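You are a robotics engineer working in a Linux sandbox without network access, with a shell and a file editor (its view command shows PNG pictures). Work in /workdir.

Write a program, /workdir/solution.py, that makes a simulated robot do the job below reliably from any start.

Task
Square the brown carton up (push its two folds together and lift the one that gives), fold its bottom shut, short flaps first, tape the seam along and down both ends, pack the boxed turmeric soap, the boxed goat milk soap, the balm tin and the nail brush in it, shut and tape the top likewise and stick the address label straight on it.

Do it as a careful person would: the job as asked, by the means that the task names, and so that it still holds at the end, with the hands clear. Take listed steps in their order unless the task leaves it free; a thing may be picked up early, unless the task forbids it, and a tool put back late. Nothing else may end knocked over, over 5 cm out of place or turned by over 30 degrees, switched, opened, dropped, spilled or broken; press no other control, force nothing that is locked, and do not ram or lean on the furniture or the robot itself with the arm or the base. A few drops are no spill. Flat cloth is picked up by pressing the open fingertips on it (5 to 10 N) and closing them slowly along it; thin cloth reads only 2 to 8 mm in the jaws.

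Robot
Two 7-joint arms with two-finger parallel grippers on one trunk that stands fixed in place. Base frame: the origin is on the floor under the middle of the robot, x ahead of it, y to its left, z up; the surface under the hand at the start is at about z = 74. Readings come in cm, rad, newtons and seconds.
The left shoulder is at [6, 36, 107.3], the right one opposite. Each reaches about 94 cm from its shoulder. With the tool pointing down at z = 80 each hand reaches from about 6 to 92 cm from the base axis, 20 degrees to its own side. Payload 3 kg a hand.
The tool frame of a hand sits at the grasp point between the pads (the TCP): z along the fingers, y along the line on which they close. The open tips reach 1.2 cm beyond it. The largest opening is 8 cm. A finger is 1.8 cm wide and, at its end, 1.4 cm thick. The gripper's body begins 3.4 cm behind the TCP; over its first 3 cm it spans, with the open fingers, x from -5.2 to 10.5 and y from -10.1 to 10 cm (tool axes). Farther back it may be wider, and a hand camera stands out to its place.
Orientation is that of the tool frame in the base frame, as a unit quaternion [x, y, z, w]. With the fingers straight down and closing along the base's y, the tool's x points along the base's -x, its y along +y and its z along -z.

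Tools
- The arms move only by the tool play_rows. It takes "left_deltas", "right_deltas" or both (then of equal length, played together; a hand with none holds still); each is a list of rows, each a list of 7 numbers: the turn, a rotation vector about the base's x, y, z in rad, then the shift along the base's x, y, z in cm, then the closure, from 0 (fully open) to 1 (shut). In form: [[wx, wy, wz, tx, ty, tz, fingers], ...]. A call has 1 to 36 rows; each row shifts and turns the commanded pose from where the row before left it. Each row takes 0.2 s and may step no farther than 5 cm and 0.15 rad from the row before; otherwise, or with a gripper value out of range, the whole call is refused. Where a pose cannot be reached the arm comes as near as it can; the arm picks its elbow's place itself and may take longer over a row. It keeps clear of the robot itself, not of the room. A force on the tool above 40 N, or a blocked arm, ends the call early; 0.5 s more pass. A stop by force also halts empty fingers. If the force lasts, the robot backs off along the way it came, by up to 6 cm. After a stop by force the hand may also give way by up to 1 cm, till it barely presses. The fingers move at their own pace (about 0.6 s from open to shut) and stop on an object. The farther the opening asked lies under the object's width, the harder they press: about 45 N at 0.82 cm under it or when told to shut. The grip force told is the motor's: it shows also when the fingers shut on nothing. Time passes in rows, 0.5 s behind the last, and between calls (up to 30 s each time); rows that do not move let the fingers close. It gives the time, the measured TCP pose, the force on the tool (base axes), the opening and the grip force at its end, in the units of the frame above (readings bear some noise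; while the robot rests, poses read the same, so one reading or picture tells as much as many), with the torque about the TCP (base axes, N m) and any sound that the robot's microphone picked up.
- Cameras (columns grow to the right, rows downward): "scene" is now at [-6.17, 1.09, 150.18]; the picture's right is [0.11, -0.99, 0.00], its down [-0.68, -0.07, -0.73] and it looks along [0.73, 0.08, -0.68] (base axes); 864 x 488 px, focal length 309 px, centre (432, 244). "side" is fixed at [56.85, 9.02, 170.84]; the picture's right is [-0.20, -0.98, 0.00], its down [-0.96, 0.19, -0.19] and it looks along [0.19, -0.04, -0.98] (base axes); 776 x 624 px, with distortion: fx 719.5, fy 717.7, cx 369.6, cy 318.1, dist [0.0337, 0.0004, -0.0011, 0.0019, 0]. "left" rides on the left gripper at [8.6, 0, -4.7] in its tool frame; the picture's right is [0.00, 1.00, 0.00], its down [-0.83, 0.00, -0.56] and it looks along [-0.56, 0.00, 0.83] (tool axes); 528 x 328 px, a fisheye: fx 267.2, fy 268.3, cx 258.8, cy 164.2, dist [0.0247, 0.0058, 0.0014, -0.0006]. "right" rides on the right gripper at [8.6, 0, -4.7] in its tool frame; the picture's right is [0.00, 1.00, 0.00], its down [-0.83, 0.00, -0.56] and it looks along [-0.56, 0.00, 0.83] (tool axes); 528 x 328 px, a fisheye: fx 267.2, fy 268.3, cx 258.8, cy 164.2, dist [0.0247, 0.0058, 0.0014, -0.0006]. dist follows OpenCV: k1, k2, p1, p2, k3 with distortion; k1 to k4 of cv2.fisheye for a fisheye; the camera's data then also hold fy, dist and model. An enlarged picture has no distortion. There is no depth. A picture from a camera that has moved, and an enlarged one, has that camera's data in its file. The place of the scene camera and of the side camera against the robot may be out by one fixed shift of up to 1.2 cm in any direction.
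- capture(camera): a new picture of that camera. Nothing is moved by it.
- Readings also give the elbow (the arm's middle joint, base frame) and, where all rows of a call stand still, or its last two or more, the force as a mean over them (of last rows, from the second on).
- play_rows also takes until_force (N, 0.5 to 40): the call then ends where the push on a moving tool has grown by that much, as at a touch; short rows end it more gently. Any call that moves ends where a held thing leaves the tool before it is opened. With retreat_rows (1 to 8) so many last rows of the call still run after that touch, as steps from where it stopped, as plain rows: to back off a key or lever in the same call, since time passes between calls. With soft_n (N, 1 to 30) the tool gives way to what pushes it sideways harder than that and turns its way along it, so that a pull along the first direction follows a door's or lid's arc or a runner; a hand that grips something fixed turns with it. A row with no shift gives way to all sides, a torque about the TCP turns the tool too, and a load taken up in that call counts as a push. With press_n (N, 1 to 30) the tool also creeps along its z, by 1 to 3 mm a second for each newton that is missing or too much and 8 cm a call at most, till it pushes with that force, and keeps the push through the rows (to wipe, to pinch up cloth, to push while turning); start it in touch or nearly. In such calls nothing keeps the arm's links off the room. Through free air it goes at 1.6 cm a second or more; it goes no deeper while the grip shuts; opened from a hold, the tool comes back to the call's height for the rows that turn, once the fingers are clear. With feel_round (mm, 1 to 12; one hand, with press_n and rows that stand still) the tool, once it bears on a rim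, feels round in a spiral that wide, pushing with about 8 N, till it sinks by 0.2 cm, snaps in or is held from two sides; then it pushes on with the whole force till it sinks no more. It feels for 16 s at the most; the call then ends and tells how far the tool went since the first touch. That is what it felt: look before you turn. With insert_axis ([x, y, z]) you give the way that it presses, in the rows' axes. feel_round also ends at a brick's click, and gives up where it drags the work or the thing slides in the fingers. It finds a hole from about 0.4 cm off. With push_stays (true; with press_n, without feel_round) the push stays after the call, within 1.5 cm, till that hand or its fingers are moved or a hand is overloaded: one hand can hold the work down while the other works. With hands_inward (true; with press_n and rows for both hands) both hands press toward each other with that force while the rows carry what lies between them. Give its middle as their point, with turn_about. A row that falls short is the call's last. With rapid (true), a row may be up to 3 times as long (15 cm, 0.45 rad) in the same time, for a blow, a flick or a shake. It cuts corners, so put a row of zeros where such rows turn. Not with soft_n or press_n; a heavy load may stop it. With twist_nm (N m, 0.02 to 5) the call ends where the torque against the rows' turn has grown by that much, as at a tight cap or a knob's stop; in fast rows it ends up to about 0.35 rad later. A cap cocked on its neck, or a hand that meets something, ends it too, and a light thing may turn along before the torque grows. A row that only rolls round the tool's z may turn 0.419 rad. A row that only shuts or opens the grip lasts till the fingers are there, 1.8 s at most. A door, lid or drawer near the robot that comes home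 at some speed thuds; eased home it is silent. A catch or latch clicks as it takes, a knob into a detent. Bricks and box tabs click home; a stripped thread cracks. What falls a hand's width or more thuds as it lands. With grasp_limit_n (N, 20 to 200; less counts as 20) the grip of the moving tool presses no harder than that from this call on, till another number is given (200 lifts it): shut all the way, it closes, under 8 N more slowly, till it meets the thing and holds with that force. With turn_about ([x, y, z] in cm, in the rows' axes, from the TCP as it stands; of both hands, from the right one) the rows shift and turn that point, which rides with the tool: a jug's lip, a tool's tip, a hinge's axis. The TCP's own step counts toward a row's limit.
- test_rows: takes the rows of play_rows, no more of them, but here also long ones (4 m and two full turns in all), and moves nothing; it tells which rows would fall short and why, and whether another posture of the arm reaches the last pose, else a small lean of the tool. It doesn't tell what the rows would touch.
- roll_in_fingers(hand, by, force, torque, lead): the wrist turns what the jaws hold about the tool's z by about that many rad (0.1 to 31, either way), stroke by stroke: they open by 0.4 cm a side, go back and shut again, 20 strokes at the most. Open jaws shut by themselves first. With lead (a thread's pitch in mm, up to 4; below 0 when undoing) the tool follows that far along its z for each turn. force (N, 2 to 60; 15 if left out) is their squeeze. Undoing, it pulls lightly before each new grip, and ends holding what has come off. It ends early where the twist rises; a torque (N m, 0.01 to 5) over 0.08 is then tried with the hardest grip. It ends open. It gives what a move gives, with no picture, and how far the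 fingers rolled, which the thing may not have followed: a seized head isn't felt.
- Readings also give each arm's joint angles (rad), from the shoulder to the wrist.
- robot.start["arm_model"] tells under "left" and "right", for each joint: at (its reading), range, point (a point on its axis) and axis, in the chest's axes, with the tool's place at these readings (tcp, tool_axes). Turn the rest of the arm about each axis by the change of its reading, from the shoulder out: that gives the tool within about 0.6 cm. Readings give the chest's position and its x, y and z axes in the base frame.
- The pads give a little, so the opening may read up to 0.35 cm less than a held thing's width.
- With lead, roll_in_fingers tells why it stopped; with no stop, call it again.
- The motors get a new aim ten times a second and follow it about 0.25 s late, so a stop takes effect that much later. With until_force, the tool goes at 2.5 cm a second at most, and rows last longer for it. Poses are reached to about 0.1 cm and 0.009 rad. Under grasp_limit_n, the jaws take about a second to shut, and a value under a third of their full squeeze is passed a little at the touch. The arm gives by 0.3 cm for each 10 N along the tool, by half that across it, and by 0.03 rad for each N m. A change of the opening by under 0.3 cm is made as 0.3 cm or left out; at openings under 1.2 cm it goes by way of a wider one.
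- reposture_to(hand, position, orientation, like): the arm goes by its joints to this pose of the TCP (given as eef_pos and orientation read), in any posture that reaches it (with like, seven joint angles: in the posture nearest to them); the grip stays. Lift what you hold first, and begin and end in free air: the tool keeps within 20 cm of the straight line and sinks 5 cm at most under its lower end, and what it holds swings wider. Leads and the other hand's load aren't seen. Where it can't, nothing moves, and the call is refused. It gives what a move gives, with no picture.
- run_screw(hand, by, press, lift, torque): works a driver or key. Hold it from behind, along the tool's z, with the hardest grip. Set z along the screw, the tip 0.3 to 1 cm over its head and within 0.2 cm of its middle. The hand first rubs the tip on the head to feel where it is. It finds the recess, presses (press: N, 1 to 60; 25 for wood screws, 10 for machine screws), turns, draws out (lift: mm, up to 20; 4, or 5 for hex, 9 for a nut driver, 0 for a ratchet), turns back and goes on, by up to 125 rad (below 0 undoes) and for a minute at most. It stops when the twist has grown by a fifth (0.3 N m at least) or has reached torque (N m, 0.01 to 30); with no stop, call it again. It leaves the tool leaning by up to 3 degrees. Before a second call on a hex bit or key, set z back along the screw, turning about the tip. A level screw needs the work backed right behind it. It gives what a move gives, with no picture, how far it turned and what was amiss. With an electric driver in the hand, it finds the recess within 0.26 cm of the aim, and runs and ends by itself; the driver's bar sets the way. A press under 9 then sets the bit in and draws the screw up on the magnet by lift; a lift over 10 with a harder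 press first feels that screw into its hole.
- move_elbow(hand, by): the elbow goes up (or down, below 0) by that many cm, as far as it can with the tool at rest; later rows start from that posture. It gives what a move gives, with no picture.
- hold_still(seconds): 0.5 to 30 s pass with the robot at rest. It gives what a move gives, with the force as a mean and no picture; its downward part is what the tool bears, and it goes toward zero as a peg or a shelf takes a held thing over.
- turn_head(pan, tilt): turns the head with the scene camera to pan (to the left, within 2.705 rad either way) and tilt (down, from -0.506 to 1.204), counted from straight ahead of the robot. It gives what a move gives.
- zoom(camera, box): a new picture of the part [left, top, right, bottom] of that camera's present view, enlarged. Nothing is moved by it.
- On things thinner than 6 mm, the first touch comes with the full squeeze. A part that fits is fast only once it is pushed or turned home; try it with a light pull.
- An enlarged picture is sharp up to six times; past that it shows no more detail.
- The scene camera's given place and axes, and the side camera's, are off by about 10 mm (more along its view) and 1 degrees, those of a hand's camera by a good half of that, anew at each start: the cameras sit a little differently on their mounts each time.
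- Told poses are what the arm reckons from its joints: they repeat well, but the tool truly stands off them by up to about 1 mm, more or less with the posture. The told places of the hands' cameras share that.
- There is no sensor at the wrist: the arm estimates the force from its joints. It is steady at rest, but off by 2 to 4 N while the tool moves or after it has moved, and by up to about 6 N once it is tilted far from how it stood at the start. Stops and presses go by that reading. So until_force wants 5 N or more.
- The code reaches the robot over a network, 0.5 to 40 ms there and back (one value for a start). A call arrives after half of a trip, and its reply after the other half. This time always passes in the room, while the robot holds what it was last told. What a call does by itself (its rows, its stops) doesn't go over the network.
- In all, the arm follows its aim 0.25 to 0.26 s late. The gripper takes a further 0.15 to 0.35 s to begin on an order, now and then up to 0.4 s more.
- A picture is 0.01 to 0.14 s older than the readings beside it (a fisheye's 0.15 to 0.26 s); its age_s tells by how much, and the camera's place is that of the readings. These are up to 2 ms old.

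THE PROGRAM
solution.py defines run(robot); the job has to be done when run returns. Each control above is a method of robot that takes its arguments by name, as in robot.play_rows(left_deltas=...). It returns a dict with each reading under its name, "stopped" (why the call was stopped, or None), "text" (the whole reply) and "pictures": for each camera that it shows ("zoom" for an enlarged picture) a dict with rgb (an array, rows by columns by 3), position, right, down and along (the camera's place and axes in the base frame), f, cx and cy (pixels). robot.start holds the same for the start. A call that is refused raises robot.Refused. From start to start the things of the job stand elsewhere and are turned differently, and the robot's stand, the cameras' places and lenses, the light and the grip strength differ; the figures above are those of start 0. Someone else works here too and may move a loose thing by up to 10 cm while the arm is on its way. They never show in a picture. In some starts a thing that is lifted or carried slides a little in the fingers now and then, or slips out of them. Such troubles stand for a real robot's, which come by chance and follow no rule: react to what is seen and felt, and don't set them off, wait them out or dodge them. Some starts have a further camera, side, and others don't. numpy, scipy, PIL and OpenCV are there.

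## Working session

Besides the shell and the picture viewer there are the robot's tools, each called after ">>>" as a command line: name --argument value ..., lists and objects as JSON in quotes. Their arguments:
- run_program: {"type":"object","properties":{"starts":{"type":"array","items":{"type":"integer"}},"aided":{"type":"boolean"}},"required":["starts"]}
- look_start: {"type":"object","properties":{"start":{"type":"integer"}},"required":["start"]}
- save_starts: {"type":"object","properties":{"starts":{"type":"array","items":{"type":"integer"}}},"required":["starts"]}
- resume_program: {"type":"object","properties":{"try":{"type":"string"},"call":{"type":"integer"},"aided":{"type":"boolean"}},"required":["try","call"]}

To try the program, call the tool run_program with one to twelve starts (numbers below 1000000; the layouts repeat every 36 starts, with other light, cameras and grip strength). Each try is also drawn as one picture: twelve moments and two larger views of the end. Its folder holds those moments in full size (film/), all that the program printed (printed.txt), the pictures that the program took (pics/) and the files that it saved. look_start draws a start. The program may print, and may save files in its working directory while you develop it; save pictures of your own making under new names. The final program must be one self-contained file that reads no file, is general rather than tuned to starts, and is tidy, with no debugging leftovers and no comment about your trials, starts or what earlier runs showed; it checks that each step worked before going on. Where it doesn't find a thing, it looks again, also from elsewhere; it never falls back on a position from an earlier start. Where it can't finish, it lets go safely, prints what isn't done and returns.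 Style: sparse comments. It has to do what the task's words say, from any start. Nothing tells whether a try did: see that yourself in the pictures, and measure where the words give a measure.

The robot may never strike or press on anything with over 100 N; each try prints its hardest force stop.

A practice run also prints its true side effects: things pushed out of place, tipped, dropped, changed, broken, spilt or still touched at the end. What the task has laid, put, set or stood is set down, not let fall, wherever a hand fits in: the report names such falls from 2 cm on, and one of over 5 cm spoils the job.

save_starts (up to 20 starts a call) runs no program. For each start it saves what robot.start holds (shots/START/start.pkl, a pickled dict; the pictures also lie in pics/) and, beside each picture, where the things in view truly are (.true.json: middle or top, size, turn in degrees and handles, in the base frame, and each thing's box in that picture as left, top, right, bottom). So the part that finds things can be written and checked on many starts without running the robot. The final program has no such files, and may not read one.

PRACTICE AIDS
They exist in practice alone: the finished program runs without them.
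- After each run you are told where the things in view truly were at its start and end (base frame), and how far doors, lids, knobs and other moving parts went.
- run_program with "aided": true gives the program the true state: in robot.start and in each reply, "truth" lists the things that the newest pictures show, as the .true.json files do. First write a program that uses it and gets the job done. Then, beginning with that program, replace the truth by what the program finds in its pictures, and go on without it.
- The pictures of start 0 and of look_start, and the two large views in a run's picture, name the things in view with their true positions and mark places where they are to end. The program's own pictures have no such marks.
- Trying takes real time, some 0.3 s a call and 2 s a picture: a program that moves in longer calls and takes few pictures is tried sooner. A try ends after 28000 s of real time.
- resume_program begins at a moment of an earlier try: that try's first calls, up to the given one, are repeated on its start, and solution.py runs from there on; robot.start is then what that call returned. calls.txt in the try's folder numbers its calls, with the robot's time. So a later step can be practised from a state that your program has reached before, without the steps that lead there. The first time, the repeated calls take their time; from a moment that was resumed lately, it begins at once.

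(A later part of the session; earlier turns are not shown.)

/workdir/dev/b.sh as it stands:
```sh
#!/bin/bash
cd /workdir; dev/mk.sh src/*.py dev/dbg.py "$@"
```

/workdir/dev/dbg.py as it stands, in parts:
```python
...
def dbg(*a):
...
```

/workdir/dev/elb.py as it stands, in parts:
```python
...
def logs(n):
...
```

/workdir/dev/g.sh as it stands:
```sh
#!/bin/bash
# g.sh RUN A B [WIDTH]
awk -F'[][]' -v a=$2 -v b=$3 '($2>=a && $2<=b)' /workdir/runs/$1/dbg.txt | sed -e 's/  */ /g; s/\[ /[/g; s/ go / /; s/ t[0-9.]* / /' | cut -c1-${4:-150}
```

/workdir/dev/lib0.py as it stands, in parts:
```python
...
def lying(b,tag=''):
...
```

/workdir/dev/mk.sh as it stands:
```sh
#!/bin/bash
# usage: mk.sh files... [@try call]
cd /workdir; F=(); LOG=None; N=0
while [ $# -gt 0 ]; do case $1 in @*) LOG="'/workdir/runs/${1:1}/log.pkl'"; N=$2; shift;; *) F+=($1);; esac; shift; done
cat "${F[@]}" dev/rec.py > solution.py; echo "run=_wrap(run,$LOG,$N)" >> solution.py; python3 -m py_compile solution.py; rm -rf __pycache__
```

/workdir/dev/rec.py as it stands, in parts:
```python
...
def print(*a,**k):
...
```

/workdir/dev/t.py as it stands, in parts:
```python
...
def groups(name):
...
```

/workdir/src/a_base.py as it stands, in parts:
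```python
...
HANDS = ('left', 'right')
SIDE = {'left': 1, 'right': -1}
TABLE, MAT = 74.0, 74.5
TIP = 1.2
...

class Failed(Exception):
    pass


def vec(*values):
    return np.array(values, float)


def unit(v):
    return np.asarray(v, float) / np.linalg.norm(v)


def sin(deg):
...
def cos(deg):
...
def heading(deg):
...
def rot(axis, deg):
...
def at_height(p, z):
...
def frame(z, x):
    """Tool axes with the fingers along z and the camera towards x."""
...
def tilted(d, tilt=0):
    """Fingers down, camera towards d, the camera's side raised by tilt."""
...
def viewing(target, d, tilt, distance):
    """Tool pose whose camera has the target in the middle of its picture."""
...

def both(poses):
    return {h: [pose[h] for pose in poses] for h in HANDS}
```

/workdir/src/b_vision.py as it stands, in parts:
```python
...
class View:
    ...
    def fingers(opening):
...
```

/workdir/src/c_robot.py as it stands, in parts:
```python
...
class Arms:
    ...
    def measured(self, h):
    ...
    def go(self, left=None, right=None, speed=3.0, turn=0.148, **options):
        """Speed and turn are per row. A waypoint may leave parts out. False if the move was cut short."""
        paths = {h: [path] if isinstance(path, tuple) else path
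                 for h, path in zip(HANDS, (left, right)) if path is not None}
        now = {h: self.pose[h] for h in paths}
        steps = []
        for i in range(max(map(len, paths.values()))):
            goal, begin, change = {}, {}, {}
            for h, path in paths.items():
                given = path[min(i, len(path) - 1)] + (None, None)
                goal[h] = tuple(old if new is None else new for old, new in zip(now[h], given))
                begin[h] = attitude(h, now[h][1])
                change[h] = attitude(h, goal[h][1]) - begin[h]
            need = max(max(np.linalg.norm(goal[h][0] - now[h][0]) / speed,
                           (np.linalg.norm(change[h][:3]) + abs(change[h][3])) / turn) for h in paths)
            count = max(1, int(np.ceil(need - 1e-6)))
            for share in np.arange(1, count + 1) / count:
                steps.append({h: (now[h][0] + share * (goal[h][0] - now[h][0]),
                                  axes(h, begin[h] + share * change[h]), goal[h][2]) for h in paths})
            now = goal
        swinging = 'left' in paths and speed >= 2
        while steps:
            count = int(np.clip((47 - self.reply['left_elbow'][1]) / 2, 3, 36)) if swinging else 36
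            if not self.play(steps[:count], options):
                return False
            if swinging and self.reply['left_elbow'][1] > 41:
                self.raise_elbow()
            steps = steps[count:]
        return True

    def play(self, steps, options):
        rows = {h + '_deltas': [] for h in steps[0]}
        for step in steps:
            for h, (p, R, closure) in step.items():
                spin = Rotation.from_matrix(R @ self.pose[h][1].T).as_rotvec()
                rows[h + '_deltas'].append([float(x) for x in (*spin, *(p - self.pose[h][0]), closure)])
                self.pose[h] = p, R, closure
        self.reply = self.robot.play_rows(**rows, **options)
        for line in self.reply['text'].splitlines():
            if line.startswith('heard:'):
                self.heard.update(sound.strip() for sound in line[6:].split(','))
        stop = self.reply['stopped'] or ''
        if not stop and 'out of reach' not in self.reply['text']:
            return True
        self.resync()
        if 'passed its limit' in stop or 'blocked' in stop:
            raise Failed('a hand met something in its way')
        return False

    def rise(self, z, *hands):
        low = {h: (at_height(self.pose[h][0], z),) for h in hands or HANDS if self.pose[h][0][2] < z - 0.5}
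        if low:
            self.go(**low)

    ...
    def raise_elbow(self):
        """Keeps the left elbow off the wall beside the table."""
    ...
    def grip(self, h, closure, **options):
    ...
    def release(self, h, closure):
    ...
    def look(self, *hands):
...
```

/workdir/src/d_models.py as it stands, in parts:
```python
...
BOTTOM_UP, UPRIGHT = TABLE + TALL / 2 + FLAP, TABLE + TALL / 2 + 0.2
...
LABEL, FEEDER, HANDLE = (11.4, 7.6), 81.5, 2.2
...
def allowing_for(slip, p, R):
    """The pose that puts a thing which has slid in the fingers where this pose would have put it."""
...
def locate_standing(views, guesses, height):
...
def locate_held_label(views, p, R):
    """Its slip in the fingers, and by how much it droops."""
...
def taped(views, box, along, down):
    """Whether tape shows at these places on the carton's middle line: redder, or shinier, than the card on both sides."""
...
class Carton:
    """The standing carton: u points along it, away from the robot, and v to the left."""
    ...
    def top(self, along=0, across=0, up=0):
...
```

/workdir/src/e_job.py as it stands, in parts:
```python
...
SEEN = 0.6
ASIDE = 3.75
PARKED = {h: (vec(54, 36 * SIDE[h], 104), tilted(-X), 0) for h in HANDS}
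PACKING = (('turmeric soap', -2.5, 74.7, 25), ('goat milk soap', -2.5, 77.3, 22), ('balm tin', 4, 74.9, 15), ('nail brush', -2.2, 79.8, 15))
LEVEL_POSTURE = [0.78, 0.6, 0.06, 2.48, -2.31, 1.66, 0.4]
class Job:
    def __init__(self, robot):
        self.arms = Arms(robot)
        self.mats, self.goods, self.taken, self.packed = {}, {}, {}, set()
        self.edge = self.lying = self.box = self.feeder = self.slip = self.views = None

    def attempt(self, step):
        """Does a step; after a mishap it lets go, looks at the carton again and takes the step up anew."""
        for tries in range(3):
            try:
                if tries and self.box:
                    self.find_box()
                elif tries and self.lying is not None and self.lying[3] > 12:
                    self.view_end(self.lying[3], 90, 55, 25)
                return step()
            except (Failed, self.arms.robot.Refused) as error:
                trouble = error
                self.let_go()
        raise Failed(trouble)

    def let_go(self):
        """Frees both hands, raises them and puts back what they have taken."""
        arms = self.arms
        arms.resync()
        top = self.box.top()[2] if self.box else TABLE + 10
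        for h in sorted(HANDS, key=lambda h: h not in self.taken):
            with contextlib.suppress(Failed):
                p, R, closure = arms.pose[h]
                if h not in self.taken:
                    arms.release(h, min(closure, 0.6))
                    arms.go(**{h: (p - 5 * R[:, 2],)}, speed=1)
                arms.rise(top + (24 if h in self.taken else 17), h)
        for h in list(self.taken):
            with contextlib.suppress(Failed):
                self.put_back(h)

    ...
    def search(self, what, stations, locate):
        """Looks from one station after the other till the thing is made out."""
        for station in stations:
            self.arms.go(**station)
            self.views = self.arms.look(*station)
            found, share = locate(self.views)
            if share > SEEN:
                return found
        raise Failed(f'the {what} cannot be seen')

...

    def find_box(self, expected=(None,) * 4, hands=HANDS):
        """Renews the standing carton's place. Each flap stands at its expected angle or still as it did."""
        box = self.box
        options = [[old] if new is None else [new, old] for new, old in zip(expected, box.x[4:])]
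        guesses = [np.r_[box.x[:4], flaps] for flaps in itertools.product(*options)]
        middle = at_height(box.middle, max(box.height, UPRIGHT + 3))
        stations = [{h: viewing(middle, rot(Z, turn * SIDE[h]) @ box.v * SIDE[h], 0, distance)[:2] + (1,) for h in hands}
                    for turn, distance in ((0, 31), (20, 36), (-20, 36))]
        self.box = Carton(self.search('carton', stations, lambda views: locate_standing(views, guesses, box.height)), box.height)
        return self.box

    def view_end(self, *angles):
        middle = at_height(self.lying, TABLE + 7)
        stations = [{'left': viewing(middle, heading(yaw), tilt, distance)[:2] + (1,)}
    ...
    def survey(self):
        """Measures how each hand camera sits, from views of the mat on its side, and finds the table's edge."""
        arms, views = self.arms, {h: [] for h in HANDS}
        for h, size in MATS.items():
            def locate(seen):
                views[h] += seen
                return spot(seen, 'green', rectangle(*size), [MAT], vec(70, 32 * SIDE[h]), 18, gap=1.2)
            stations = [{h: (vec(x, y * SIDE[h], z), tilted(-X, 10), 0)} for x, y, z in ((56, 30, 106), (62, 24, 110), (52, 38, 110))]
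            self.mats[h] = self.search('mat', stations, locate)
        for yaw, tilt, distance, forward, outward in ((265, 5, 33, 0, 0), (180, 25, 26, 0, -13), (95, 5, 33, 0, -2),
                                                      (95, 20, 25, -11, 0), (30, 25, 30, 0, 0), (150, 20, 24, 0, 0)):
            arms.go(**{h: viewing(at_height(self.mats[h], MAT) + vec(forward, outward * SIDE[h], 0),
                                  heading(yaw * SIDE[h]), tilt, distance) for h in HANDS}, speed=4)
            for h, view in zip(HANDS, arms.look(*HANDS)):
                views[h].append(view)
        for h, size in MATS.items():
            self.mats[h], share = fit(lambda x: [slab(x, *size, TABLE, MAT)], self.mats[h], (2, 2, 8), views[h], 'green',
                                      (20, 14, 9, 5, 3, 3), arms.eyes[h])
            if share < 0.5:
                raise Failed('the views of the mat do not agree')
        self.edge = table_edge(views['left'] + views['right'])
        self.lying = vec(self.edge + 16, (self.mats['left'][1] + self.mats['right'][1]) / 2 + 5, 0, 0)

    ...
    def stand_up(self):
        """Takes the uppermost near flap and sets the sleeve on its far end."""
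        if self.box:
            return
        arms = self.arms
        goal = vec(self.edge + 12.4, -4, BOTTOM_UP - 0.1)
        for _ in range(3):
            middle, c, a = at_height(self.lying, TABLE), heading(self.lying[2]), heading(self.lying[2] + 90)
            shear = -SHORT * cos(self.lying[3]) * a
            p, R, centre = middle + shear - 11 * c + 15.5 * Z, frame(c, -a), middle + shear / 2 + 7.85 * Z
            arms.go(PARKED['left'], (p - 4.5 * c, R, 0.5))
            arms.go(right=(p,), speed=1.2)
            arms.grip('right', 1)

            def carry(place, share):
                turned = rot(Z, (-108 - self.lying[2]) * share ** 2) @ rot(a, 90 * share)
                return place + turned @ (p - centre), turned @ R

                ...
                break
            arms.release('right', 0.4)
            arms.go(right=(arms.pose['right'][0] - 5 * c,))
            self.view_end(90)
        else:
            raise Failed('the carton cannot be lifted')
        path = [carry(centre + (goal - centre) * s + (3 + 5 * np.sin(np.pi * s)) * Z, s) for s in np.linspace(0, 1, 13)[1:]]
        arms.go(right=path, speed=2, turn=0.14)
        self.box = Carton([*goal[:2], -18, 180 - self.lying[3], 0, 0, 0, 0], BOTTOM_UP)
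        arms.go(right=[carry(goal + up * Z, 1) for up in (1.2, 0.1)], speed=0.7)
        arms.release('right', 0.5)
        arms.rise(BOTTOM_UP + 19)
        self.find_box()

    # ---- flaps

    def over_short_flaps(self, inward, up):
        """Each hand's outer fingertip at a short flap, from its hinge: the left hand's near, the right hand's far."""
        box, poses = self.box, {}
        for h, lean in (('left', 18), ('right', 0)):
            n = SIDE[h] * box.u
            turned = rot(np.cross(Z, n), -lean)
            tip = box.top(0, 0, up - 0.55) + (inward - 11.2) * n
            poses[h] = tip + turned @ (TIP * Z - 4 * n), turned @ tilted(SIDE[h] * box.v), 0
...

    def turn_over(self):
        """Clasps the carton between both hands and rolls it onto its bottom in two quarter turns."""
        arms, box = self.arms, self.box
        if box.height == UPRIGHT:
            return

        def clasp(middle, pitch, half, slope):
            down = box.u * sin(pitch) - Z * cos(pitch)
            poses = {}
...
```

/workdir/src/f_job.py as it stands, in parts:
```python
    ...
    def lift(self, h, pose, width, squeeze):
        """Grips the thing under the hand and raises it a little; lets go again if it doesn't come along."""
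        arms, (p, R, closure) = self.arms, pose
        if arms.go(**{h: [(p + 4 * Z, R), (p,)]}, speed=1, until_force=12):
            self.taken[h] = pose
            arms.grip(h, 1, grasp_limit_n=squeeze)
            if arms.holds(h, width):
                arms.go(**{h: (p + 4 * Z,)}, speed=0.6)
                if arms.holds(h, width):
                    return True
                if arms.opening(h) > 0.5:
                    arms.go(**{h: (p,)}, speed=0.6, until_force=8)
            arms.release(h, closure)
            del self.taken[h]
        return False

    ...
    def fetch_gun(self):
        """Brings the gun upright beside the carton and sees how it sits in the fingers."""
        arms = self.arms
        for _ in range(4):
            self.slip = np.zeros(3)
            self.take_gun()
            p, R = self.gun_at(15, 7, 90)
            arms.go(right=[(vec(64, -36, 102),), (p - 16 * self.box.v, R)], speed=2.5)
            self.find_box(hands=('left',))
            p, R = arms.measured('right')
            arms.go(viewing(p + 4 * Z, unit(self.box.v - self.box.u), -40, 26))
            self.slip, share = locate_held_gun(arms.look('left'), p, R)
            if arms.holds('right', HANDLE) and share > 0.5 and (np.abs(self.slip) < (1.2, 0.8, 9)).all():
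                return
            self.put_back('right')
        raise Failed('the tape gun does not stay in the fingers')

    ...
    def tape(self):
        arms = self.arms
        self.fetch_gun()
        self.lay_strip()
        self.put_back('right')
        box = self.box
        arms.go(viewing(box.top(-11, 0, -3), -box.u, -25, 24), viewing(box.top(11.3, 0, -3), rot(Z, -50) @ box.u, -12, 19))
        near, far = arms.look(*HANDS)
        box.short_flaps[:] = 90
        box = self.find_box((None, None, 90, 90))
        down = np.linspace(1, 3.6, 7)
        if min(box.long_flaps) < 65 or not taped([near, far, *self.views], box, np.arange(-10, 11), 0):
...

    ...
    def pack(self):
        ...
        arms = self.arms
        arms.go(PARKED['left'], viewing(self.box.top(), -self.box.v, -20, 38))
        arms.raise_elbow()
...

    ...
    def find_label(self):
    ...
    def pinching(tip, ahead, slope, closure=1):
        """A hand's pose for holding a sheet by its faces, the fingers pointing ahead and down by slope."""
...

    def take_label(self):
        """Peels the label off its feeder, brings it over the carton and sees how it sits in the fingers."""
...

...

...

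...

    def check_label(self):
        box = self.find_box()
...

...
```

```bash
cd /workdir; cat > dev/drift.py <<'E'
import sys,glob,re
for d in sorted(sum((glob.glob(f'/workdir/runs/{a}*') for a in sys.argv[1:]),[])):
    last=None;o=[]
    for l in open(d+'/dbg.txt'):
        m=re.search(r'SEE \S+ standing \[\s*([^\]]*)\]',l)
        if m: last=[float(x) for x in m[1].split()]
        m=re.search(r'DONE (\S+)',l)
        if m and last: o.append(f"{m[1][:6]} {last[0]:.1f},{last[1]:.1f},{last[2]:.0f}")
    print(d[-7:],'|'.join(o))
E
python3 dev/drift.py 072_start4[1236] 072_start49 072_start50 073_start5[34689] 073_start61 073_start76
```

```text
start41 stand_ 65.7,-3.9,-18|fold_s 65.4,-3.9,-18|fold_l 65.4,-3.7,-18|tape 65.6,-3.5,-17|turn_o 65.7,-3.9,-20|spread 65.2,-3.8,-20|pack 65.0,-4.6,-21|fold_s 64.9,-4.5,-21|fold_l 64.8,-4.3,-21|tape 65.0,-4.2,-21|stick_ 65.1,-4.3,-21|check_ 65.1,-4.2,-21
start42 stand_ 65.8,-4.3,-18|fold_s 65.9,-4.2,-16|fold_l 65.8,-4.3,-16|tape 66.0,-4.1,-16|turn_o 65.6,-4.1,-18|spread 65.3,-4.1,-17|pack 65.0,-5.0,-17|fold_s 65.0,-4.9,-17|fold_l 64.9,-5.1,-17|tape 65.0,-5.0,-17|stick_ 65.0,-5.0,-17|check_ 65.0,-5.1,-17
start43 stand_ 65.8,-4.1,-18|fold_s 65.8,-3.6,-16|fold_l 65.9,-3.6,-16|tape 66.0,-3.4,-15|turn_o 66.1,-4.0,-15|spread 65.8,-3.9,-15|pack 65.6,-4.6,-14|fold_s 65.4,-4.4,-15|fold_l 65.3,-4.5,-15|tape 65.5,-4.4,-14|stick_ 65.5,-4.5,-15|check_ 65.4,-4.4,-15
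start46 stand_ 65.7,-4.1,-18|fold_s 65.5,-4.0,-18|fold_l 65.5,-4.0,-18|tape 65.7,-3.9,-17|turn_o 66.0,-4.0,-19|spread 65.6,-3.9,-19|pack 65.4,-4.7,-18|fold_s 65.4,-4.7,-19|fold_l 65.4,-4.7,-19|tape 65.5,-4.6,-19|stick_ 65.5,-4.7,-19|check_ 65.5,-4.5,-19
start49 stand_ 66.2,-4.1,-17|fold_s 66.8,-4.3,-18|fold_l 66.7,-4.2,-18|tape 66.9,-4.1,-17|turn_o 66.2,-3.9,-19|spread 66.2,-3.8,-19|pack 66.2,-6.2,-17|fold_s 66.1,-6.1,-18|fold_l 66.1,-6.2,-18|tape 66.3,-6.1,-18|stick_ 66.3,-6.2,-18|check_ 66.5,-6.0,-18
start50 stand_ 65.7,-3.9,-18|fold_s 65.2,-3.8,-17|fold_l 65.2,-3.7,-17|tape 65.3,-3.6,-16|turn_o 65.8,-3.9,-17|spread 65.5,-4.0,-16|pack 65.2,-4.5,-15|fold_s 65.2,-4.6,-16|fold_l 65.1,-4.6,-15|tape 65.2,-4.5,-15|stick_ 65.2,-4.6,-15|check_ 65.2,-4.6,-15
start53 stand_ 65.9,-4.1,-18|fold_s 65.5,-4.0,-17|fold_l 65.5,-3.9,-17|tape 65.7,-3.8,-17|turn_o 64.2,-3.5,-16|spread 64.1,-3.5,-16|pack 63.7,-4.5,-15|fold_s 63.9,-4.3,-15|fold_l 63.8,-4.3,-15|tape 64.0,-4.3,-14|stick_ 64.0,-4.3,-14|check_ 64.0,-4.3,-14
start54 stand_ 65.6,-3.9,-18|fold_s 65.6,-3.9,-17|fold_l 65.7,-3.9,-17|tape 65.7,-3.8,-17|turn_o 66.3,-4.2,-17|spread 65.8,-4.2,-17|pack 65.6,-5.4,-18|fold_s 65.5,-5.5,-18|fold_l 65.6,-5.4,-17|tape 65.7,-5.2,-17|stick_ 65.7,-5.3,-17|check_ 65.7,-5.1,-17
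start56 stand_ 65.5,-3.9,-18|fold_s 65.5,-3.4,-17|fold_l 65.5,-3.4,-17|tape 65.6,-3.2,-17|turn_o 61.7,-2.5,-17|spread 61.7,-2.3,-17|pack 61.4,-3.5,-17|fold_s 61.5,-3.4,-18|fold_l 61.5,-3.2,-18|tape 61.6,-3.2,-18|stick_ 61.7,-3.3,-18|check_ 61.7,-3.3,-18
start58 stand_ 66.0,-4.2,-18|fold_s 66.4,-4.2,-18|fold_l 66.4,-4.2,-18|tape 66.7,-4.0,-17|turn_o 62.5,-2.9,-17|spread 62.3,-3.0,-17|pack 62.3,-3.8,-19|fold_s 62.2,-4.0,-19|fold_l 62.2,-3.9,-19|tape 62.2,-3.9,-19|stick_ 62.2,-3.9,-19|check_ 62.2,-3.9,-19
start59 stand_ 65.8,-4.2,-18|fold_s 65.4,-4.0,-18|fold_l 65.3,-4.0,-18|tape 65.4,-3.9,-17|turn_o 69.7,-5.0,-17|spread 69.7,-5.1,-17|pack 69.3,-6.0,-17|fold_s 69.5,-5.9,-17|fold_l 69.5,-6.1,-17|tape 69.5,-6.0,-17|stick_ 69.7,-6.1,-18|check_ 69.7,-6.0,-18
start61 stand_ 65.5,-4.1,-18|fold_s 65.3,-4.1,-17|fold_l 65.3,-4.0,-17|tape 65.5,-3.8,-17|turn_o 66.4,-4.4,-17|spread 66.1,-4.4,-17|pack 65.8,-5.6,-16|fold_s 65.6,-5.8,-16|fold_l 65.6,-5.8,-16|tape 65.7,-5.8,-16|stick_ 65.6,-5.8,-16|check_ 65.7,-5.7,-16
start76 stand_ 65.9,-4.0,-18|fold_s 65.9,-4.0,-17|fold_l 65.9,-3.8,-17|tape 66.2,-3.9,-16|turn_o 69.4,-4.6,-16|spread 69.4,-4.5,-16|pack 69.1,-5.6,-16|fold_s 69.3,-5.5,-16|fold_l 69.3,-5.5,-16|tape 69.4,-5.4,-16|stick_ 69.4,-5.4,-16|check_ 69.5,-5.4,-16
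```

```bash
cd /workdir; cp -r src dev/src_c9; python3 - <<'E'
import re
def sub(f,a,b):
    s=open(f).read(); assert s.count(a)==1,(f,a,s.count(a)); open(f,'w').write(s.replace(a,b))
A,C,Ej,F='src/a_base.py','src/c_robot.py','src/e_job.py','src/f_job.py'
sub(A,'''class Failed(Exception):
    pass
''','''class Failed(Exception):
    pass


class OutOfReach(Failed):
    pass


class Slipped(Failed):
    pass
''')
sub(A,'''def both(poses):''','''def clasping(middle, yaw, half, pitch=0, slope=9):
    """Both hands' fingertips on either side of a point, turned by pitch about the line between them."""
    down = heading(yaw) * sin(pitch) - Z * cos(pitch)
    poses = {}
    for h in HANDS:
        out = SIDE[h] * heading(yaw + 90)
        R = frame(down * sin(slope) - out * cos(slope), -out * sin(slope) - down * cos(slope))
        poses[h] = middle + half * out - R @ vec(0.9, 0, TIP), R, 0.55
    return poses


def both(poses):''')
sub(C,'''        if 'passed its limit' in stop or 'blocked' in stop:
            raise Failed('a hand met something in its way')
        return False
''','''        if not stop:
            raise OutOfReach('a place is out of reach')
        if 'left the tool' in stop:
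            raise Slipped('a thing slipped out of the fingers')
        if 'passed its limit' in stop or 'blocked' in stop:
            raise Failed('a hand met something in its way')
        return False

    def go_towards(self, *paths, **options):
        with contextlib.suppress(OutOfReach):
            self.go(*paths, **options)
''')
sub(C,"A waypoint may leave parts out. False if the move was cut short.","A waypoint may leave parts out. False if a touch ended the move.")
sub(C,"            self.go(**low)","            self.go_towards(**low)")
sub(Ej,"            self.arms.go(**station)","            self.arms.go_towards(**station)")
sub(Ej,'''            arms.go(**{h: viewing(at_height(self.mats[h], MAT) + vec(forward, outward * SIDE[h], 0),
                                  heading(yaw * SIDE[h]), tilt, distance) for h in HANDS}, speed=4)''','''            arms.go_towards(**{h: viewing(at_height(self.mats[h], MAT) + vec(forward, outward * SIDE[h], 0),
                                          heading(yaw * SIDE[h]), tilt, distance) for h in HANDS}, speed=4)''')
sub(Ej,"('balm tin', 4, 74.9, 15)","('balm tin', 4.5, 74.9, 15)")
sub(Ej,"ASIDE = 3.75\n","ASIDE = 3.75\nYAW = -18\n")
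sub(Ej,'''        self.edge = self.lying = self.box = self.feeder = self.slip = self.views = None
''','''        self.edge = self.place = self.lying = self.box = self.feeder = self.label = self.slip = self.views = None
''')
sub(Ej,'''        for tries in range(3):
            try:
                if tries and self.box:
                    self.find_box()
                elif tries and self.lying is not None and self.lying[3] > 12:
                    self.view_end(self.lying[3], 90, 55, 25)
                return step()
''','''        for tries in range(5):
            try:
                if tries and self.box:
                    self.find_box()
                elif tries and self.lying is not None and self.lying[3] > 12:
                    self.view_end(self.lying[3], 90, 55, 25)
                if self.box and not self.label:
                    self.centre_box()
                return step()
''')
sub(Ej,'''                if h not in self.taken:
                    arms.release(h, min(closure, 0.6))
                    arms.go(**{h: (p - 5 * R[:, 2],)}, speed=1)
''','''                if h not in self.taken:
                    arms.release(h, closure if self.label == 'held' else min(closure, 0.6))
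                    arms.go_towards(**{h: (p - 5 * R[:, 2],)}, speed=1)
''')
sub(Ej,'''        self.box = Carton(self.search('carton', stations, lambda views: locate_standing(views, guesses, box.height)), box.height)
        return self.box
''','''        self.box = Carton(self.search('carton', stations, lambda views: locate_standing(views, guesses, box.height)), box.height)
        if np.linalg.norm(self.box.middle - box.middle) > 3:
            raise Failed('the carton does not stay in its place')
        return self.box
''')
sub(Ej,'''        self.lying = vec(self.edge + 16,''','''        self.place = vec(self.edge + 12.5, -4.2, 0)
        self.lying = vec(self.edge + 16,''')
sub(Ej,"        goal = vec(self.edge + 12.4, -4, BOTTOM_UP - 0.1)","        goal = at_height(self.place, BOTTOM_UP - 0.1)")
sub(Ej,"rot(Z, (-108 - self.lying[2]) * share ** 2)","rot(Z, (YAW - 90 - self.lying[2]) * share ** 2)")
sub(Ej,"Carton([*goal[:2], -18, 180","Carton([*goal[:2], YAW, 180")
sub(Ej,'''    # ---- flaps
''','''    def centre_box(self):
        """Shifts the carton, if need be, to where both hands reach all round it."""
        arms = self.arms
        for _ in range(3):
            box = self.box
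            goal = Carton([*self.place[:2], YAW, *box.x[3:]], box.height)
            if np.linalg.norm(box.middle - goal.middle) < 2.5 and abs(box.x[2] - YAW) < 5:
                return
            along, lift = (0, 0.8) if box.height == BOTTOM_UP else (-4.5, 0)

            def beside(carton, half, up=0, slope=9):
                return clasping(carton.top(along, 0, up - 1.8), carton.x[2], half, 0, slope)

            arms.raise_elbow()
            arms.go(**beside(box, 18, 16, 40))
            arms.raise_elbow()
            arms.go(**both([beside(box, 15.5, 3), beside(box, 9.2)]), speed=2)
            arms.go(**both([beside(box, 7.55), beside(box, 7.55, lift)]), speed=0.3)
            arms.go(**beside(goal, 7.55, lift), speed=0.7, turn=0.03)
            self.box = goal
            arms.go(**both([beside(goal, 7.55), beside(goal, 9.2)]), speed=0.4)
            arms.go(**both([beside(goal, 15.5, 3), beside(goal, 18, 16, 40)]))
            self.find_box()
        raise Failed('the carton cannot be shifted')

    # ---- flaps
''')
s=open(Ej).read(); i=s.index('    def turn_over(self):')
s=s[:i]+'''    def roll_over(self):
        """Clasps the carton between both hands and rolls it onto its bottom in two quarter turns."""
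        arms, box = self.arms, self.box
        middle, yaw = box.middle, box.x[2]
        arms.raise_elbow()
        arms.go(**clasping(middle + 10 * Z, yaw, 15, 20))
        arms.raise_elbow()
        for begin, pitch, offset, aside in ((0, 48, 0, -1.3), (90, 62, 2.4, 0)):
            middle = middle - offset * heading(yaw)
            corners = np.array([(along, up + offset) for along in (-11.35, 11.35) for up in (5, -12.4)])
            arms.go(**clasping(middle, yaw, 9.2, pitch))
            arms.go(**clasping(middle, yaw, 7.55, pitch), speed=0.3)
            path = []
            for share in np.linspace(0, 1, 10):
                lowest = (corners @ vec(-sin(begin + 90 * share), cos(begin + 90 * share))).min()
                place = at_height(middle + (self.place + aside * Y - middle) * share, TABLE - lowest + 1.5)
                path.append(clasping(place, yaw + (ROLLING_YAW - yaw) * share, 7.55, pitch - 90 * share))
            arms.go(**both(path), speed=1.2, turn=0.1)
            middle, yaw = place - 1.5 * Z, ROLLING_YAW
            if begin:
                self.box = Carton([*middle[:2], yaw, 180 - box.x[3], 0, 0, 0, 0], UPRIGHT)
            arms.go(**both([clasping(middle, yaw, half, pitch - 90) for half in (7.55, 9.2)]), speed=0.4)
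        arms.go(**both([clasping(middle + 5 * Z, yaw, 12, -15), clasping(middle + 20 * Z, yaw, 18, 0, 40)]))

    def turn_over(self):
        if self.box.height == BOTTOM_UP:
            self.roll_over()
        unturned = Carton([*self.find_box().x[:4], 90, 90, 90, 90], BOTTOM_UP)
        if taped(self.views, unturned, (-10, -9, -8, 8, 9, 10), 0):
            self.box = unturned
            raise Failed('the carton does not turn over')
'''
s=s.replace("YAW = -18\n","YAW, ROLLING_YAW = -18, -8\n")
open(Ej,'w').write(s)

sub(F,'''                arms.go(**{h: (p + 4 * Z,)}, speed=0.6)
                if arms.holds''','''                with contextlib.suppress(Slipped):
                    arms.go(**{h: (p + 4 * Z,)}, speed=0.6)
                if arms.holds''')
sub(F,"            arms.go(viewing(p + 4 * Z, unit","            arms.go_towards(viewing(p + 4 * Z, unit")
sub(F,"        arms.go(viewing(box.top(-11, 0, -3)","        arms.go_towards(viewing(box.top(-11, 0, -3)")
sub(F,"        arms.go(PARKED['left'], viewing(self.box.top(), -self.box.v, -20, 38))","        arms.go_towards(PARKED['left'], viewing(self.box.top(), -self.box.v, -20, 38))")
s=open(F).read(); i=s.index('    def take_label(self):'); j=s.index('    def check_label')
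s=s[:i]+'''    def peel_label(self):
        arms = self.arms
        arms.go(right=PARKED['right'])
        x = self.find_label()

        def peeling(ahead, up, closure=1):
            return self.pinching(at_height(x, FEEDER + up) + (ahead - LABEL[0] / 2) * heading(x[2]), heading(x[2]), 44, closure)

        arms.go([peeling(-4, 8, 0.6), peeling(-2, 0.2, 0.6)])
        arms.go(peeling(1.55, 0.2, 0.6), speed=0.7)
        arms.go([peeling(1.55, 0.2, 0.8)] * 3 + [peeling(1.9, 1.3, 0.8)], speed=0.4)
        arms.go(peeling(2, 1.7))
        arms.grip('left', 1)
        self.label = 'held'
        arms.go([peeling(*point) for point in ((2.7, 4), (3, 7), (2, 10), (-4, 14))], speed=0.8)

    def take_label(self):
        """Brings the label over the carton and sees how it sits in the fingers."""
        arms = self.arms
        for _ in range(3):
            if not self.label:
                self.peel_label()
            box = self.find_box()
            watching = viewing(box.top(2.6, ASIDE, 11), rot(Z, -55) @ box.u, -20, 25)
            arms.go(self.pinching(box.top(-1, ASIDE, 14), box.u, 40), watching[:2] + (1,), speed=2)
            self.slip, share = locate_held_label(arms.look('right'), *arms.measured('left'))
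            if share > 0.5:
                return
            self.label = None
        raise Failed('the label does not come off its feeder')

    def pressing(self, along, up, lean=0, across=ASIDE):
        box = self.box
        R = frame(lean * (0.5 * box.v - 0.2 * box.u) - Z, box.u)
        return box.top(along, across, up + 0.7) - TIP * R[:, 2], R, 1

    def lay_label(self):
        """Lays the label on the left half of the top; the right hand pins its end while the left lets go."""
        arms, box, pressing = self.arms, self.box, self.pressing

        def laying(along, up, slope):
            return allowing_for(self.slip, *self.pinching(box.top(along, ASIDE, up), box.u, slope)[:2])

        arms.go(right=(box.top(8, -14, 14), tilted(box.u)))
        arms.go([laying(*point) for point in ((-1, 8, 45), (-1.5, 6.5, 45), (-3, 4, 47), (-3.6, 2.05, 47))], speed=0.6)
        self.label = 'laid'
        arms.go(right=[pressing(8, 8, 1, -4), pressing(4.2, 3, 1)])
        arms.go(right=pressing(4.2, -0.7, 1), speed=0.5)
        p, R, _ = arms.pose['left']
        apart = R[:, 1] * np.sign(R[2, 1])
        arms.go([(p + apart / 2, R, 0.87), (p + apart, R, 0.75)], speed=0.3)
        arms.go((p + apart - 5 * box.u + 0.5 * Z,), speed=0.4)
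        arms.go((p + 8 * (Z + box.v - box.u),))

    def stick_label(self):
        arms, pressing = self.arms, self.pressing
        if self.label != 'laid':
            self.take_label()
            self.lay_label()
        arms.go(PARKED['left'], pressing(4.2, 2, 1))
        for along in (2, 0, -2.2, -4.4):
            arms.go(right=[pressing(along, 2), pressing(along, 0.5)], speed=1)
            arms.go(right=[pressing(along, -1.1)] * 3 + [pressing(along, 2)], speed=0.5)
        arms.rise(self.box.height + 20)

'''+s[j:]
open(F,'w').write(s)
sub(Ej,'''    def find_box(self, expected=(None,) * 4, hands=HANDS):
        """Renews the standing carton's place. Each flap stands at its expected angle or still as it did."""
        box = self.box
''','''    def find_box(self, expected=(None,) * 4):
        """Renews the standing carton's place. Each flap stands at its expected angle or still as it did."""
        box = self.box
        hands = ('right',) if self.label == 'held' else [h for h in HANDS if h not in self.taken]
''')
sub(F,"self.find_box(hands=('left',))","self.find_box()")
E
dev/b.sh; grep -n "hands" src/*.py | head -20
```

```text
src/a_base.py:82:    """Both hands' fingertips on either side of a point, turned by pitch about the line between them."""
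src/c_robot.py:17:    """Drives both hands through waypoints (position, axes, closure) and keeps the commanded poses."""
src/c_robot.py:97:    def rise(self, z, *hands):
src/c_robot.py:98:        low = {h: (at_height(self.pose[h][0], z),) for h in hands or HANDS if self.pose[h][0][2] < z - 0.5}
src/c_robot.py:123:    def look(self, *hands):
src/c_robot.py:126:        for h in hands:
src/e_job.py:36:        """Frees both hands, raises them and puts back what they have taken."""
src/e_job.py:78:        hands = ('right',) if self.label == 'held' else [h for h in HANDS if h not in self.taken]
src/e_job.py:82:        stations = [{h: viewing(middle, rot(Z, turn * SIDE[h]) @ box.v * SIDE[h], 0, distance)[:2] + (1,) for h in hands}
src/e_job.py:247:        """Shifts the carton, if need be, to where both hands reach all round it."""
src/e_job.py:284:        """Both hands' fingertips beside the long flaps when these are folded in by an angle."""
src/e_job.py:294:        """Takes both hands between the carton's sides and its ends without their meeting."""
src/e_job.py:385:        """Clasps the carton between both hands and rolls it onto its bottom in two quarter turns."""
```

```bash
cd /workdir; python3 dev/t.py 0 58 61 52 53 54 56 59 2>&1 | cut -c1-175; python3 dev/moved.py 073 | cut -c1-40
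```

```text
58 170 along 12.40 across -0.21 up -4.14 slope 93.9 lean -0.1 M -0.10 Fu 1.4 Fz -3.1 box 66.5 LFz 18.8 gun [ 5.13 -0.02 -0.05] [-4.17  1.69  0.01]
58 171 along 12.35 across -0.21 up -4.15 slope 93.5 lean -0.0 M -0.45 Fu 2.3 Fz -2.7 box 66.5 LFz 19.3 gun [ 5.21 -0.03 -0.02] [-4.2   1.72  0.08]
58 172 along 12.22 across -0.29 up -0.99 slope 92.6 lean 0.1 M -0.91 Fu 3.9 Fz -2.6 box 66.5 LFz 18.9 gun [ 5.17 -0.05 -0.01] [-4.15  1.77  0.06]
58 173 along 10.25 across -0.19 up 1.34 slope 85.8 lean -0.1 M 0.05 Fu 0.0 Fz -1.6 box 66.5 LFz 18.5 gun [ 5.17 -0.02 -0.06] [-4.18  1.74  0.02]
61 172 along 12.49 across -0.32 up -3.87 slope 93.9 lean -0.3 M -0.31 Fu -1.6 Fz -4.7 box 65.5 LFz 20.6 gun [ 5.07  0.06 -0.05] [-4.24  1.76  0.01]
61 173 along 12.36 across -0.36 up -3.86 slope 93.6 lean -0.4 M -0.46 Fu 0.1 Fz -4.5 box 65.5 LFz 21.3 gun [ 5.13 -0.04 -0.04] [-4.28  1.76 -0.03]
61 174 along 12.33 across -0.40 up -0.59 slope 92.5 lean -0.2 M -0.97 Fu 1.8 Fz -4.4 box 65.5 LFz 21.2 gun [ 5.07  0.04 -0.02] [-4.27  1.74  0.03]
61 175 along 10.40 across -0.34 up 1.71 slope 85.6 lean -0.1 M -0.34 Fu -1.2 Fz -4.0 box 65.5 LFz 20.8 gun [ 5.09  0.07 -0.07] [-4.26  1.69 -0.02]
52 169 along 12.39 across -1.83 up -3.88 slope 93.8 lean -0.2 M -0.17 Fu 0.6 Fz -4.4 box 66.3 LFz 21.5 gun [ 4.91 -0.01 -0.27] [-4.37  1.78  0.38]
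52 170 along 12.39 across -1.88 up -3.95 slope 93.1 lean -0.1 M -0.52 Fu 2.3 Fz -3.6 box 66.3 LFz 21.7 gun [ 4.92 -0.02 -0.32] [-4.38  1.75  0.38]
52 171 along 12.03 across -1.87 up -0.55 slope 93.0 lean 0.1 M -0.52 Fu 2.3 Fz -2.2 box 66.3 LFz 21.7 gun [ 5.01 -0.05 -0.23] [-4.38  1.82  0.4 ]
52 172 along 9.95 across -1.71 up 1.58 slope 86.1 lean 0.1 M -0.02 Fu -0.8 Fz -5.3 box 66.3 LFz 20.9 gun [ 4.89  0.01 -0.28] [-4.42  1.69  0.35]
53 174 along 12.27 across -0.26 up -4.16 slope 93.6 lean 0.4 M 0.18 Fu 1.5 Fz -7.6 box 65.6 LFz 17.4 gun [5.12 0.04 0.05] [-4.18  1.8  -0.02]
53 175 along 12.25 across -0.25 up -4.24 slope 93.1 lean 0.4 M -0.08 Fu 3.0 Fz -7.7 box 65.6 LFz 17.5 gun [5.16 0.07 0.04] [-4.26  1.75 -0.06]
53 176 along 12.10 across -0.34 up -0.99 slope 92.4 lean 0.6 M -0.32 Fu 5.1 Fz -7.7 box 65.6 LFz 18.0 gun [ 5.15 -0.02 -0.  ] [-4.18  1.84  0.03]
53 177 along 9.87 across -0.20 up 1.32 slope 86.1 lean 0.0 M 0.35 Fu 0.3 Fz -7.9 box 65.6 LFz 17.6 gun [5.1  0.07 0.03] [-4.24  1.75 -0.03]
54 167 along 12.42 across -0.54 up -4.16 slope 93.3 lean 0.2 M -0.31 Fu 2.5 Fz -4.1 box 65.7 LFz 20.5 gun [ 5.1  -0.02  0.14] [-4.32  1.7   0.18]
54 168 along 12.39 across -0.57 up -4.21 slope 93.0 lean 0.5 M -0.75 Fu 4.7 Fz -4.8 box 65.7 LFz 20.8 gun [ 5.03 -0.05  0.14] [-4.29  1.74  0.11]
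54 169 along 12.11 across -0.62 up -0.92 slope 92.7 lean 0.4 M -0.96 Fu 4.9 Fz -5.4 box 65.7 LFz 20.9 gun [ 5.1  -0.17  0.13] [-4.22  1.78  0.1 ]
54 170 along 10.01 across -0.49 up 1.44 slope 86.0 lean -0.1 M 0.06 Fu -1.0 Fz -3.0 box 65.7 LFz 20.5 gun [4.98 0.02 0.1 ] [-4.36  1.68  0.17]
56 170 along 12.41 across -1.44 up -4.02 slope 94.0 lean -0.2 M 0.20 Fu -0.8 Fz -4.4 box 65.5 LFz 20.0 gun [ 5.17  0.05 -0.31] [-4.21  1.78  0.36]
56 171 along 12.43 across -1.51 up -4.02 slope 93.6 lean 0.0 M -0.15 Fu 1.9 Fz -4.1 box 65.5 LFz 20.0 gun [ 5.14 -0.02 -0.29] [-4.14  1.76  0.35]
56 172 along 12.12 across -1.58 up -0.77 slope 93.2 lean 0.1 M -0.42 Fu 1.7 Fz -4.3 box 65.5 LFz 19.9 gun [ 5.15 -0.06 -0.35] [-4.23  1.86  0.39]
56 173 along 10.28 across -1.49 up 1.41 slope 85.9 lean 0.6 M 0.10 Fu -0.4 Fz -4.7 box 65.5 LFz 19.7 gun [ 5.17  0.01 -0.25] [-4.16  1.71  0.32]
59 168 along 12.53 across 0.11 up -4.02 slope 93.8 lean -0.6 M 0.02 Fu -1.8 Fz -4.0 box 65.4 LFz 22.7 gun [ 5.1  -0.03  0.04] [-4.3   1.74  0.11]
59 169 along 12.37 across 0.09 up -4.00 slope 93.5 lean -0.6 M -0.09 Fu 1.1 Fz -3.7 box 65.4 LFz 23.1 gun [5.06 0.02 0.09] [-4.25  1.74  0.16]
59 170 along 12.30 across 0.08 up -0.80 slope 92.8 lean -0.5 M -0.44 Fu 2.0 Fz -4.9 box 65.4 LFz 23.1 gun [5.   0.   0.05] [-4.33  1.69  0.12]
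59 171 along 10.36 across 0.23 up 1.54 slope 85.8 lean -0.4 M 0.34 Fu -2.8 Fz -3.6 box 65.4 LFz 22.8 gun [5.07 0.01 0.06] [-4.28  1.71  0.17]
073_start51 grip 39.6 turmeric@294-295:[
073_start52 grip 25.7 brown@50-51:[-8.3 
073_start53 grip 37.9 brown@51-52:[-5.2 
073_start54 grip 38.7 brown@49-50:[-9.5 
073_start55 grip 43.8 brown@51-52:[-9.9 
073_start56 grip 24.8 brown@51-52:[-10.4
073_start58 grip 26.7 brown@50-51:[-10.9
073_start59 grip 31.6 brown@49-50:[-9.6 
073_start60 grip 25.8 turmeric@380-381:[
073_start61 grip 38.6 turmeric@382-383:[
073_start76 grip 38.8 turmeric@300-301:[
073_start81 grip 31.7 brown@50-51:[-9.5 
```

```bash
cd /workdir; dev/g.sh 073_start58 165 190 170;  dev/g.sh 073_start54 162 184 170
```

```text
[165] meet_wall:1067 r [83.96 -9.84 105.25] F[1 1 -2] w2.21 M[-0.4 0. 0. ]
[166] meet_wall:1067 r [83.77 -9.72 105.2 ] F[1 0 -2] w2.21 M[-0.4 0. 0.2]
[167] meet_wall:1067 r [83.5 -9.63 105.24] F[1 0 -2] w2.21 M[-0.3 -0.1 0.1]
[168] meet_wall:1067 r [83.22 -9.53 105.25] F[1 1 -3] w2.21 M[-0.3 0. 0. ]
[169] meet_wall:1067 r [83.08 -9.49 105.26] F[1 0 -3] w2.21 M[-0.1 -0. -0.1]
[170] meet_wall:1067 r [82.78 -9.42 105.28] F[2 1 -3] w2.21 M[-0.1 -0.1 0. ]
[171] meet_wall:1067 r [82.61 -9.37 105.3 ] F[2 0 -3] w2.21 M[-0.3 -0.4 0.4]
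[172] lay_strip:1099 r [82.2 -9.31 108.53] F[4 0 -3] w2.21 M[-0.6 -0.8 -0.1]
[173] lay_strip:1101 r [78.27 -7.94 111.24] F[0 0 -2] w2.21 M[-0.2 0.1 -0.1]
[174] lay_strip:1103 r [78.29 -7.93 111.06] F[1 1 1] w2.21 M[-0.4 -0. 0. ]
[175] lay_strip:1103 r [78.26 -7.94 111.06] F[2 0 5] w2.21 M[-0.3 -0.1 0.1] >> heard: rip
[176] roll:1076 r [77.07 -7.55 111.04] F[2 0 7] w2.21 M[-0.3 0.1 0. ]
[177] roll:1076 r [75.98 -7.2 111.05] F[2 0 7] w2.21 M[-0.3 -0.1 -0.1] >> heard: rip
[178] roll:1076 r [74.75 -6.78 111.06] F[2 0 7] w2.21 M[-0.3 -0. -0. ] >> heard: rip
[179] lay_strip:1107 l [63.7 -3.3 94.91] F[0 2 0] w7.99 e20
[180] lay_strip:1108 l [66.59 5.05 96.93] F[-1 1 0] w4.01 e32
[181] lay_strip:1108 l [68.03 6.84 96.96] F[0 1 0] w4.01 e36
[182] lay_strip:1108 l [68.37 1.33 94.37] F[0 1 -1] w4.01 e34
[183] lay_strip:1109 l [68.35 1.27 92.83] F[-3 1 15] w3.94 e34
[184] roll:1076 r [73.77 -6.44 111.05] F[3 0 7] w2.21 M[-0.5 -0.1 0.1]
[185] roll:1076 r [69.29 -5.01 111.15] F[1 0 8] w2.21 M[-0.3 -0.2 0.1] >> heard: rip
[186] roll:1076 r [63.57 -3.2 111.11] F[3 0 8] w2.21 M[-0.2 -0.4 -0. ] >> heard: rip
[187] roll:1076 r [57.19 -1.19 110.7 ] F[3 0 7] w2.21 M[-0.4 -0.4 0.2] >> heard: rip, rip
[188] roll:1076 r [51.86 0.57 110.04] F[2 0 5] w2.21 M[-0.5 -0.7 0. ] >> heard: rip
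[189] lay_strip:1112 r [39.91 4.51 101.88] F[2 1 -1] w2.21 M[-0.4 0.3 0. ] >> heard: rip
[190] meet_wall:1067 r [40.26 4.38 101.98] F[0 1 -3] w2.21 M[-0.4 0.2 -0. ]
[162] meet_wall:1067 r [82.95 -9.63 105.36] F[0 2 -4] w2.2 M[-0.2 0.1 -0.1]
[163] meet_wall:1067 r [82.69 -9.53 105.29] F[0 2 -5] w2.2 M[-0.3 0.1 -0.3]
[164] meet_wall:1067 r [82.43 -9.52 105.22] F[0 1 -4] w2.2 M[-0.2 0.1 -0.1]
[165] meet_wall:1067 r [82.19 -9.42 105.29] F[0 2 -4] w2.2 M[-0.3 0.1 0. ]
[166] meet_wall:1067 r [81.96 -9.33 105.29] F[0 1 -5] w2.2 M[-0.2 0. 0.2]
[167] meet_wall:1067 r [81.78 -9.3 105.31] F[3 2 -4] w2.2 M[-0.4 -0.2 0.3]
[168] meet_wall:1067 r [81.64 -9.31 105.28] F[5 0 -5] w2.2 M[-0.3 -0.7 0.1] >> heard: rip
[169] lay_strip:1099 r [81.28 -9.17 108.6 ] F[5 1 -5] w2.22 M[-0.4 -0.9 -0.1] >> heard: rip, rip
[170] lay_strip:1101 r [77.27 -7.84 111.33] F[-1 2 -3] w2.2 M[-0.3 0.2 -0.4]
[171] lay_strip:1103 r [77.23 -7.87 111.21] F[0 2 2] w2.2 M[-0.2 0.2 -0.3] >> heard: rip
[172] lay_strip:1103 r [77.25 -7.87 111.2 ] F[0 2 6] w2.2 M[-0.2 0.3 -0.2]
[173] roll:1076 r [76.07 -7.48 111.19] F[1 0 5] w2.2 M[0. 0.4 -0.1] >> heard: rip
[174] roll:1076 r [74.96 -7.15 111.19] F[1 2 5] w2.2 M[-0. 0. -0.]
[175] roll:1076 r [73.63 -6.73 111.18] F[1 1 6] w2.2 M[-0.3 0. -0.1] >> heard: rip
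[176] lay_strip:1107 l [62.68 -3.1 95.02] F[1 -2 3] w7.96 e23
[177] lay_strip:1108 l [65.28 5.07 97.06] F[-2 -2 0] w3.96 e35
[178] lay_strip:1108 l [66.29 6.31 97.02] F[-2 -1 1] w3.96 e39
[179] lay_strip:1108 l [66.87 6.97 97.02] F[-3 -1 2] w3.96 e41
[181] lay_strip:1108 l [67.2 1.5 94.54] F[-3 -2 2] w3.96 e34
[182] lay_strip:1109 l [67.22 1.46 92.84] F[-6 1 12] w3.97 e34
[183] roll:1076 r [72.69 -6.36 111.2 ] F[2 0 6] w2.2 M[-0.2 0.1 0.1] >> heard: rip
[184] roll:1076 r [68.14 -5.09 111.29] F[2 0 5] w2.2 M[-0.1 0. 0. ] >> heard: rip
```

```bash
cd /workdir; cat > dev/rip.py <<'E'
import sys,glob; sys.path.insert(0,'/workdir/dev')
from t import *
for d in sorted(sum((glob.glob(f'/workdir/runs/{a}*') for a in sys.argv[1:]),[])):
    name=d.split('/')[-1]; L=cam.logs(name); G=groups(name); gf=max(e[2].get('right_gripper_force',0) for e in L[1:] if isinstance(e[2],dict))
    for g in G:
        if L[g[0]][2]['right_eef_pos'][0]<60 or len(g)<3: continue
        def M(i):
            r=L[i][2]; R=Ro.from_quat(r['right_orientation']).as_matrix(); return np.array(r['right_ft_torque'])@R[:,2]
        m0=np.mean([M(i) for i in g[:3]])
        print(name[9:],f'g{gf:.0f}',g[0],' '.join(f"{(m0-M(i))/.18:.1f}{'*'*L[i][2]['text'].count('rip,')+'*'*L[i][2]['text'].count(' rip') }" for i in range(g[-1]-2,g[-1]+2)),'w',L[g[-1]+1][2]['right_width'])
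E
python3 dev/rip.py 072 073 | column -c 200
```

```text
bash: column: command not found
Exception ignored on flushing sys.stdout:
BrokenPipeError: [Errno 32] Broken pipe
```

```bash
cd /workdir; python3 dev/rip.py 072 073 | paste - - -
```

```text
40 g30 198 0.7 1.6 4.2* 4.4* w 2.23	41 g39 169 0.1 0.5 2.7 5.4*** w 2.2	41 g39 446 -0.9 0.3 2.4 4.5*** w 2.2
42 g28 163 -0.4 0.3 2.3 3.9* w 2.2	42 g28 440 -0.1 0.6 3.0 3.1*** w 2.23	43 g38 165 0.0 -0.0 3.0 5.1*** w 2.21
43 g38 444 -0.2 0.9 2.6 3.9*** w 2.21	45 g37 163 -0.1 1.2 1.9 4.8*** w 2.22	46 g36 169 -0.1 0.1 2.3 3.7*** w 2.21
46 g36 449 -0.3 0.4 2.7* 5.6*** w 2.21	47 g40 170 0.2 0.3 0.6 0.3 w 0.0	48 g29 161 -0.0 0.8 2.4 3.5* w 2.22
49 g41 165 -0.0 0.1 1.9 4.4*** w 2.21	49 g41 454 -0.4 0.2 2.3 4.8*** w 2.21	50 g29 168 1.0 1.7 3.1 4.3*** w 2.21
50 g29 449 0.3 1.1 3.6* 4.3* w 2.24	51 g40 167 -0.8 -0.1 2.2 4.2*** w 2.2	52 g26 163 0.4 1.2 3.2 3.1* w 2.21
52 g26 249 -0.7 0.0 1.7 4.3* w 2.21	53 g38 168 0.2 1.3 2.7 4.0*** w 2.2	53 g38 443 0.2 1.3 3.5 4.7*** w 2.2
54 g39 162 0.4 1.8 4.3* 5.5*** w 2.22	54 g39 432 -0.2 0.5* 2.9 4.8*** w 2.21	55 g44 165 -0.1 0.3 2.6 5.5*** w 2.2
56 g25 165 -0.3 0.1 2.0 3.5* w 2.22	56 g25 468 -0.1 -0.1 1.9 2.5* w 2.22	58 g27 165 -0.3 -0.2 1.8 4.3 w 2.21
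58 g27 270 -0.5 0.5* 3.3 3.1* w 2.21	58 g27 582 -0.4 -0.5 2.3 2.5*** w 2.21	59 g32 164 0.2 1.4 2.0 4.0*** w 2.2
59 g32 453 -1.0 0.5 2.9* 5.0*** w 2.22	60 g26 172 -0.4 1.6 3.9 4.2*** w 2.23	60 g26 256 0.2 1.1 2.2 3.6* w 2.23
61 g39 168 0.6 0.8 1.6 4.4 w 2.2	61 g39 255 -0.3 1.6 3.8* 4.8*** w 2.21	61 g39 537 0.1 0.6 2.1 5.7*** w 2.21
76 g39 168 0.2 1.8 3.7* 4.7*** w 2.22	76 g39 448 0.1 1.2 3.9 5.2*** w 2.22	81 g32 163 -0.1 0.5 2.1 4.3*** w 2.21
81 g32 449 0.0 0.2 2.2 3.4*** w 2.21		
```

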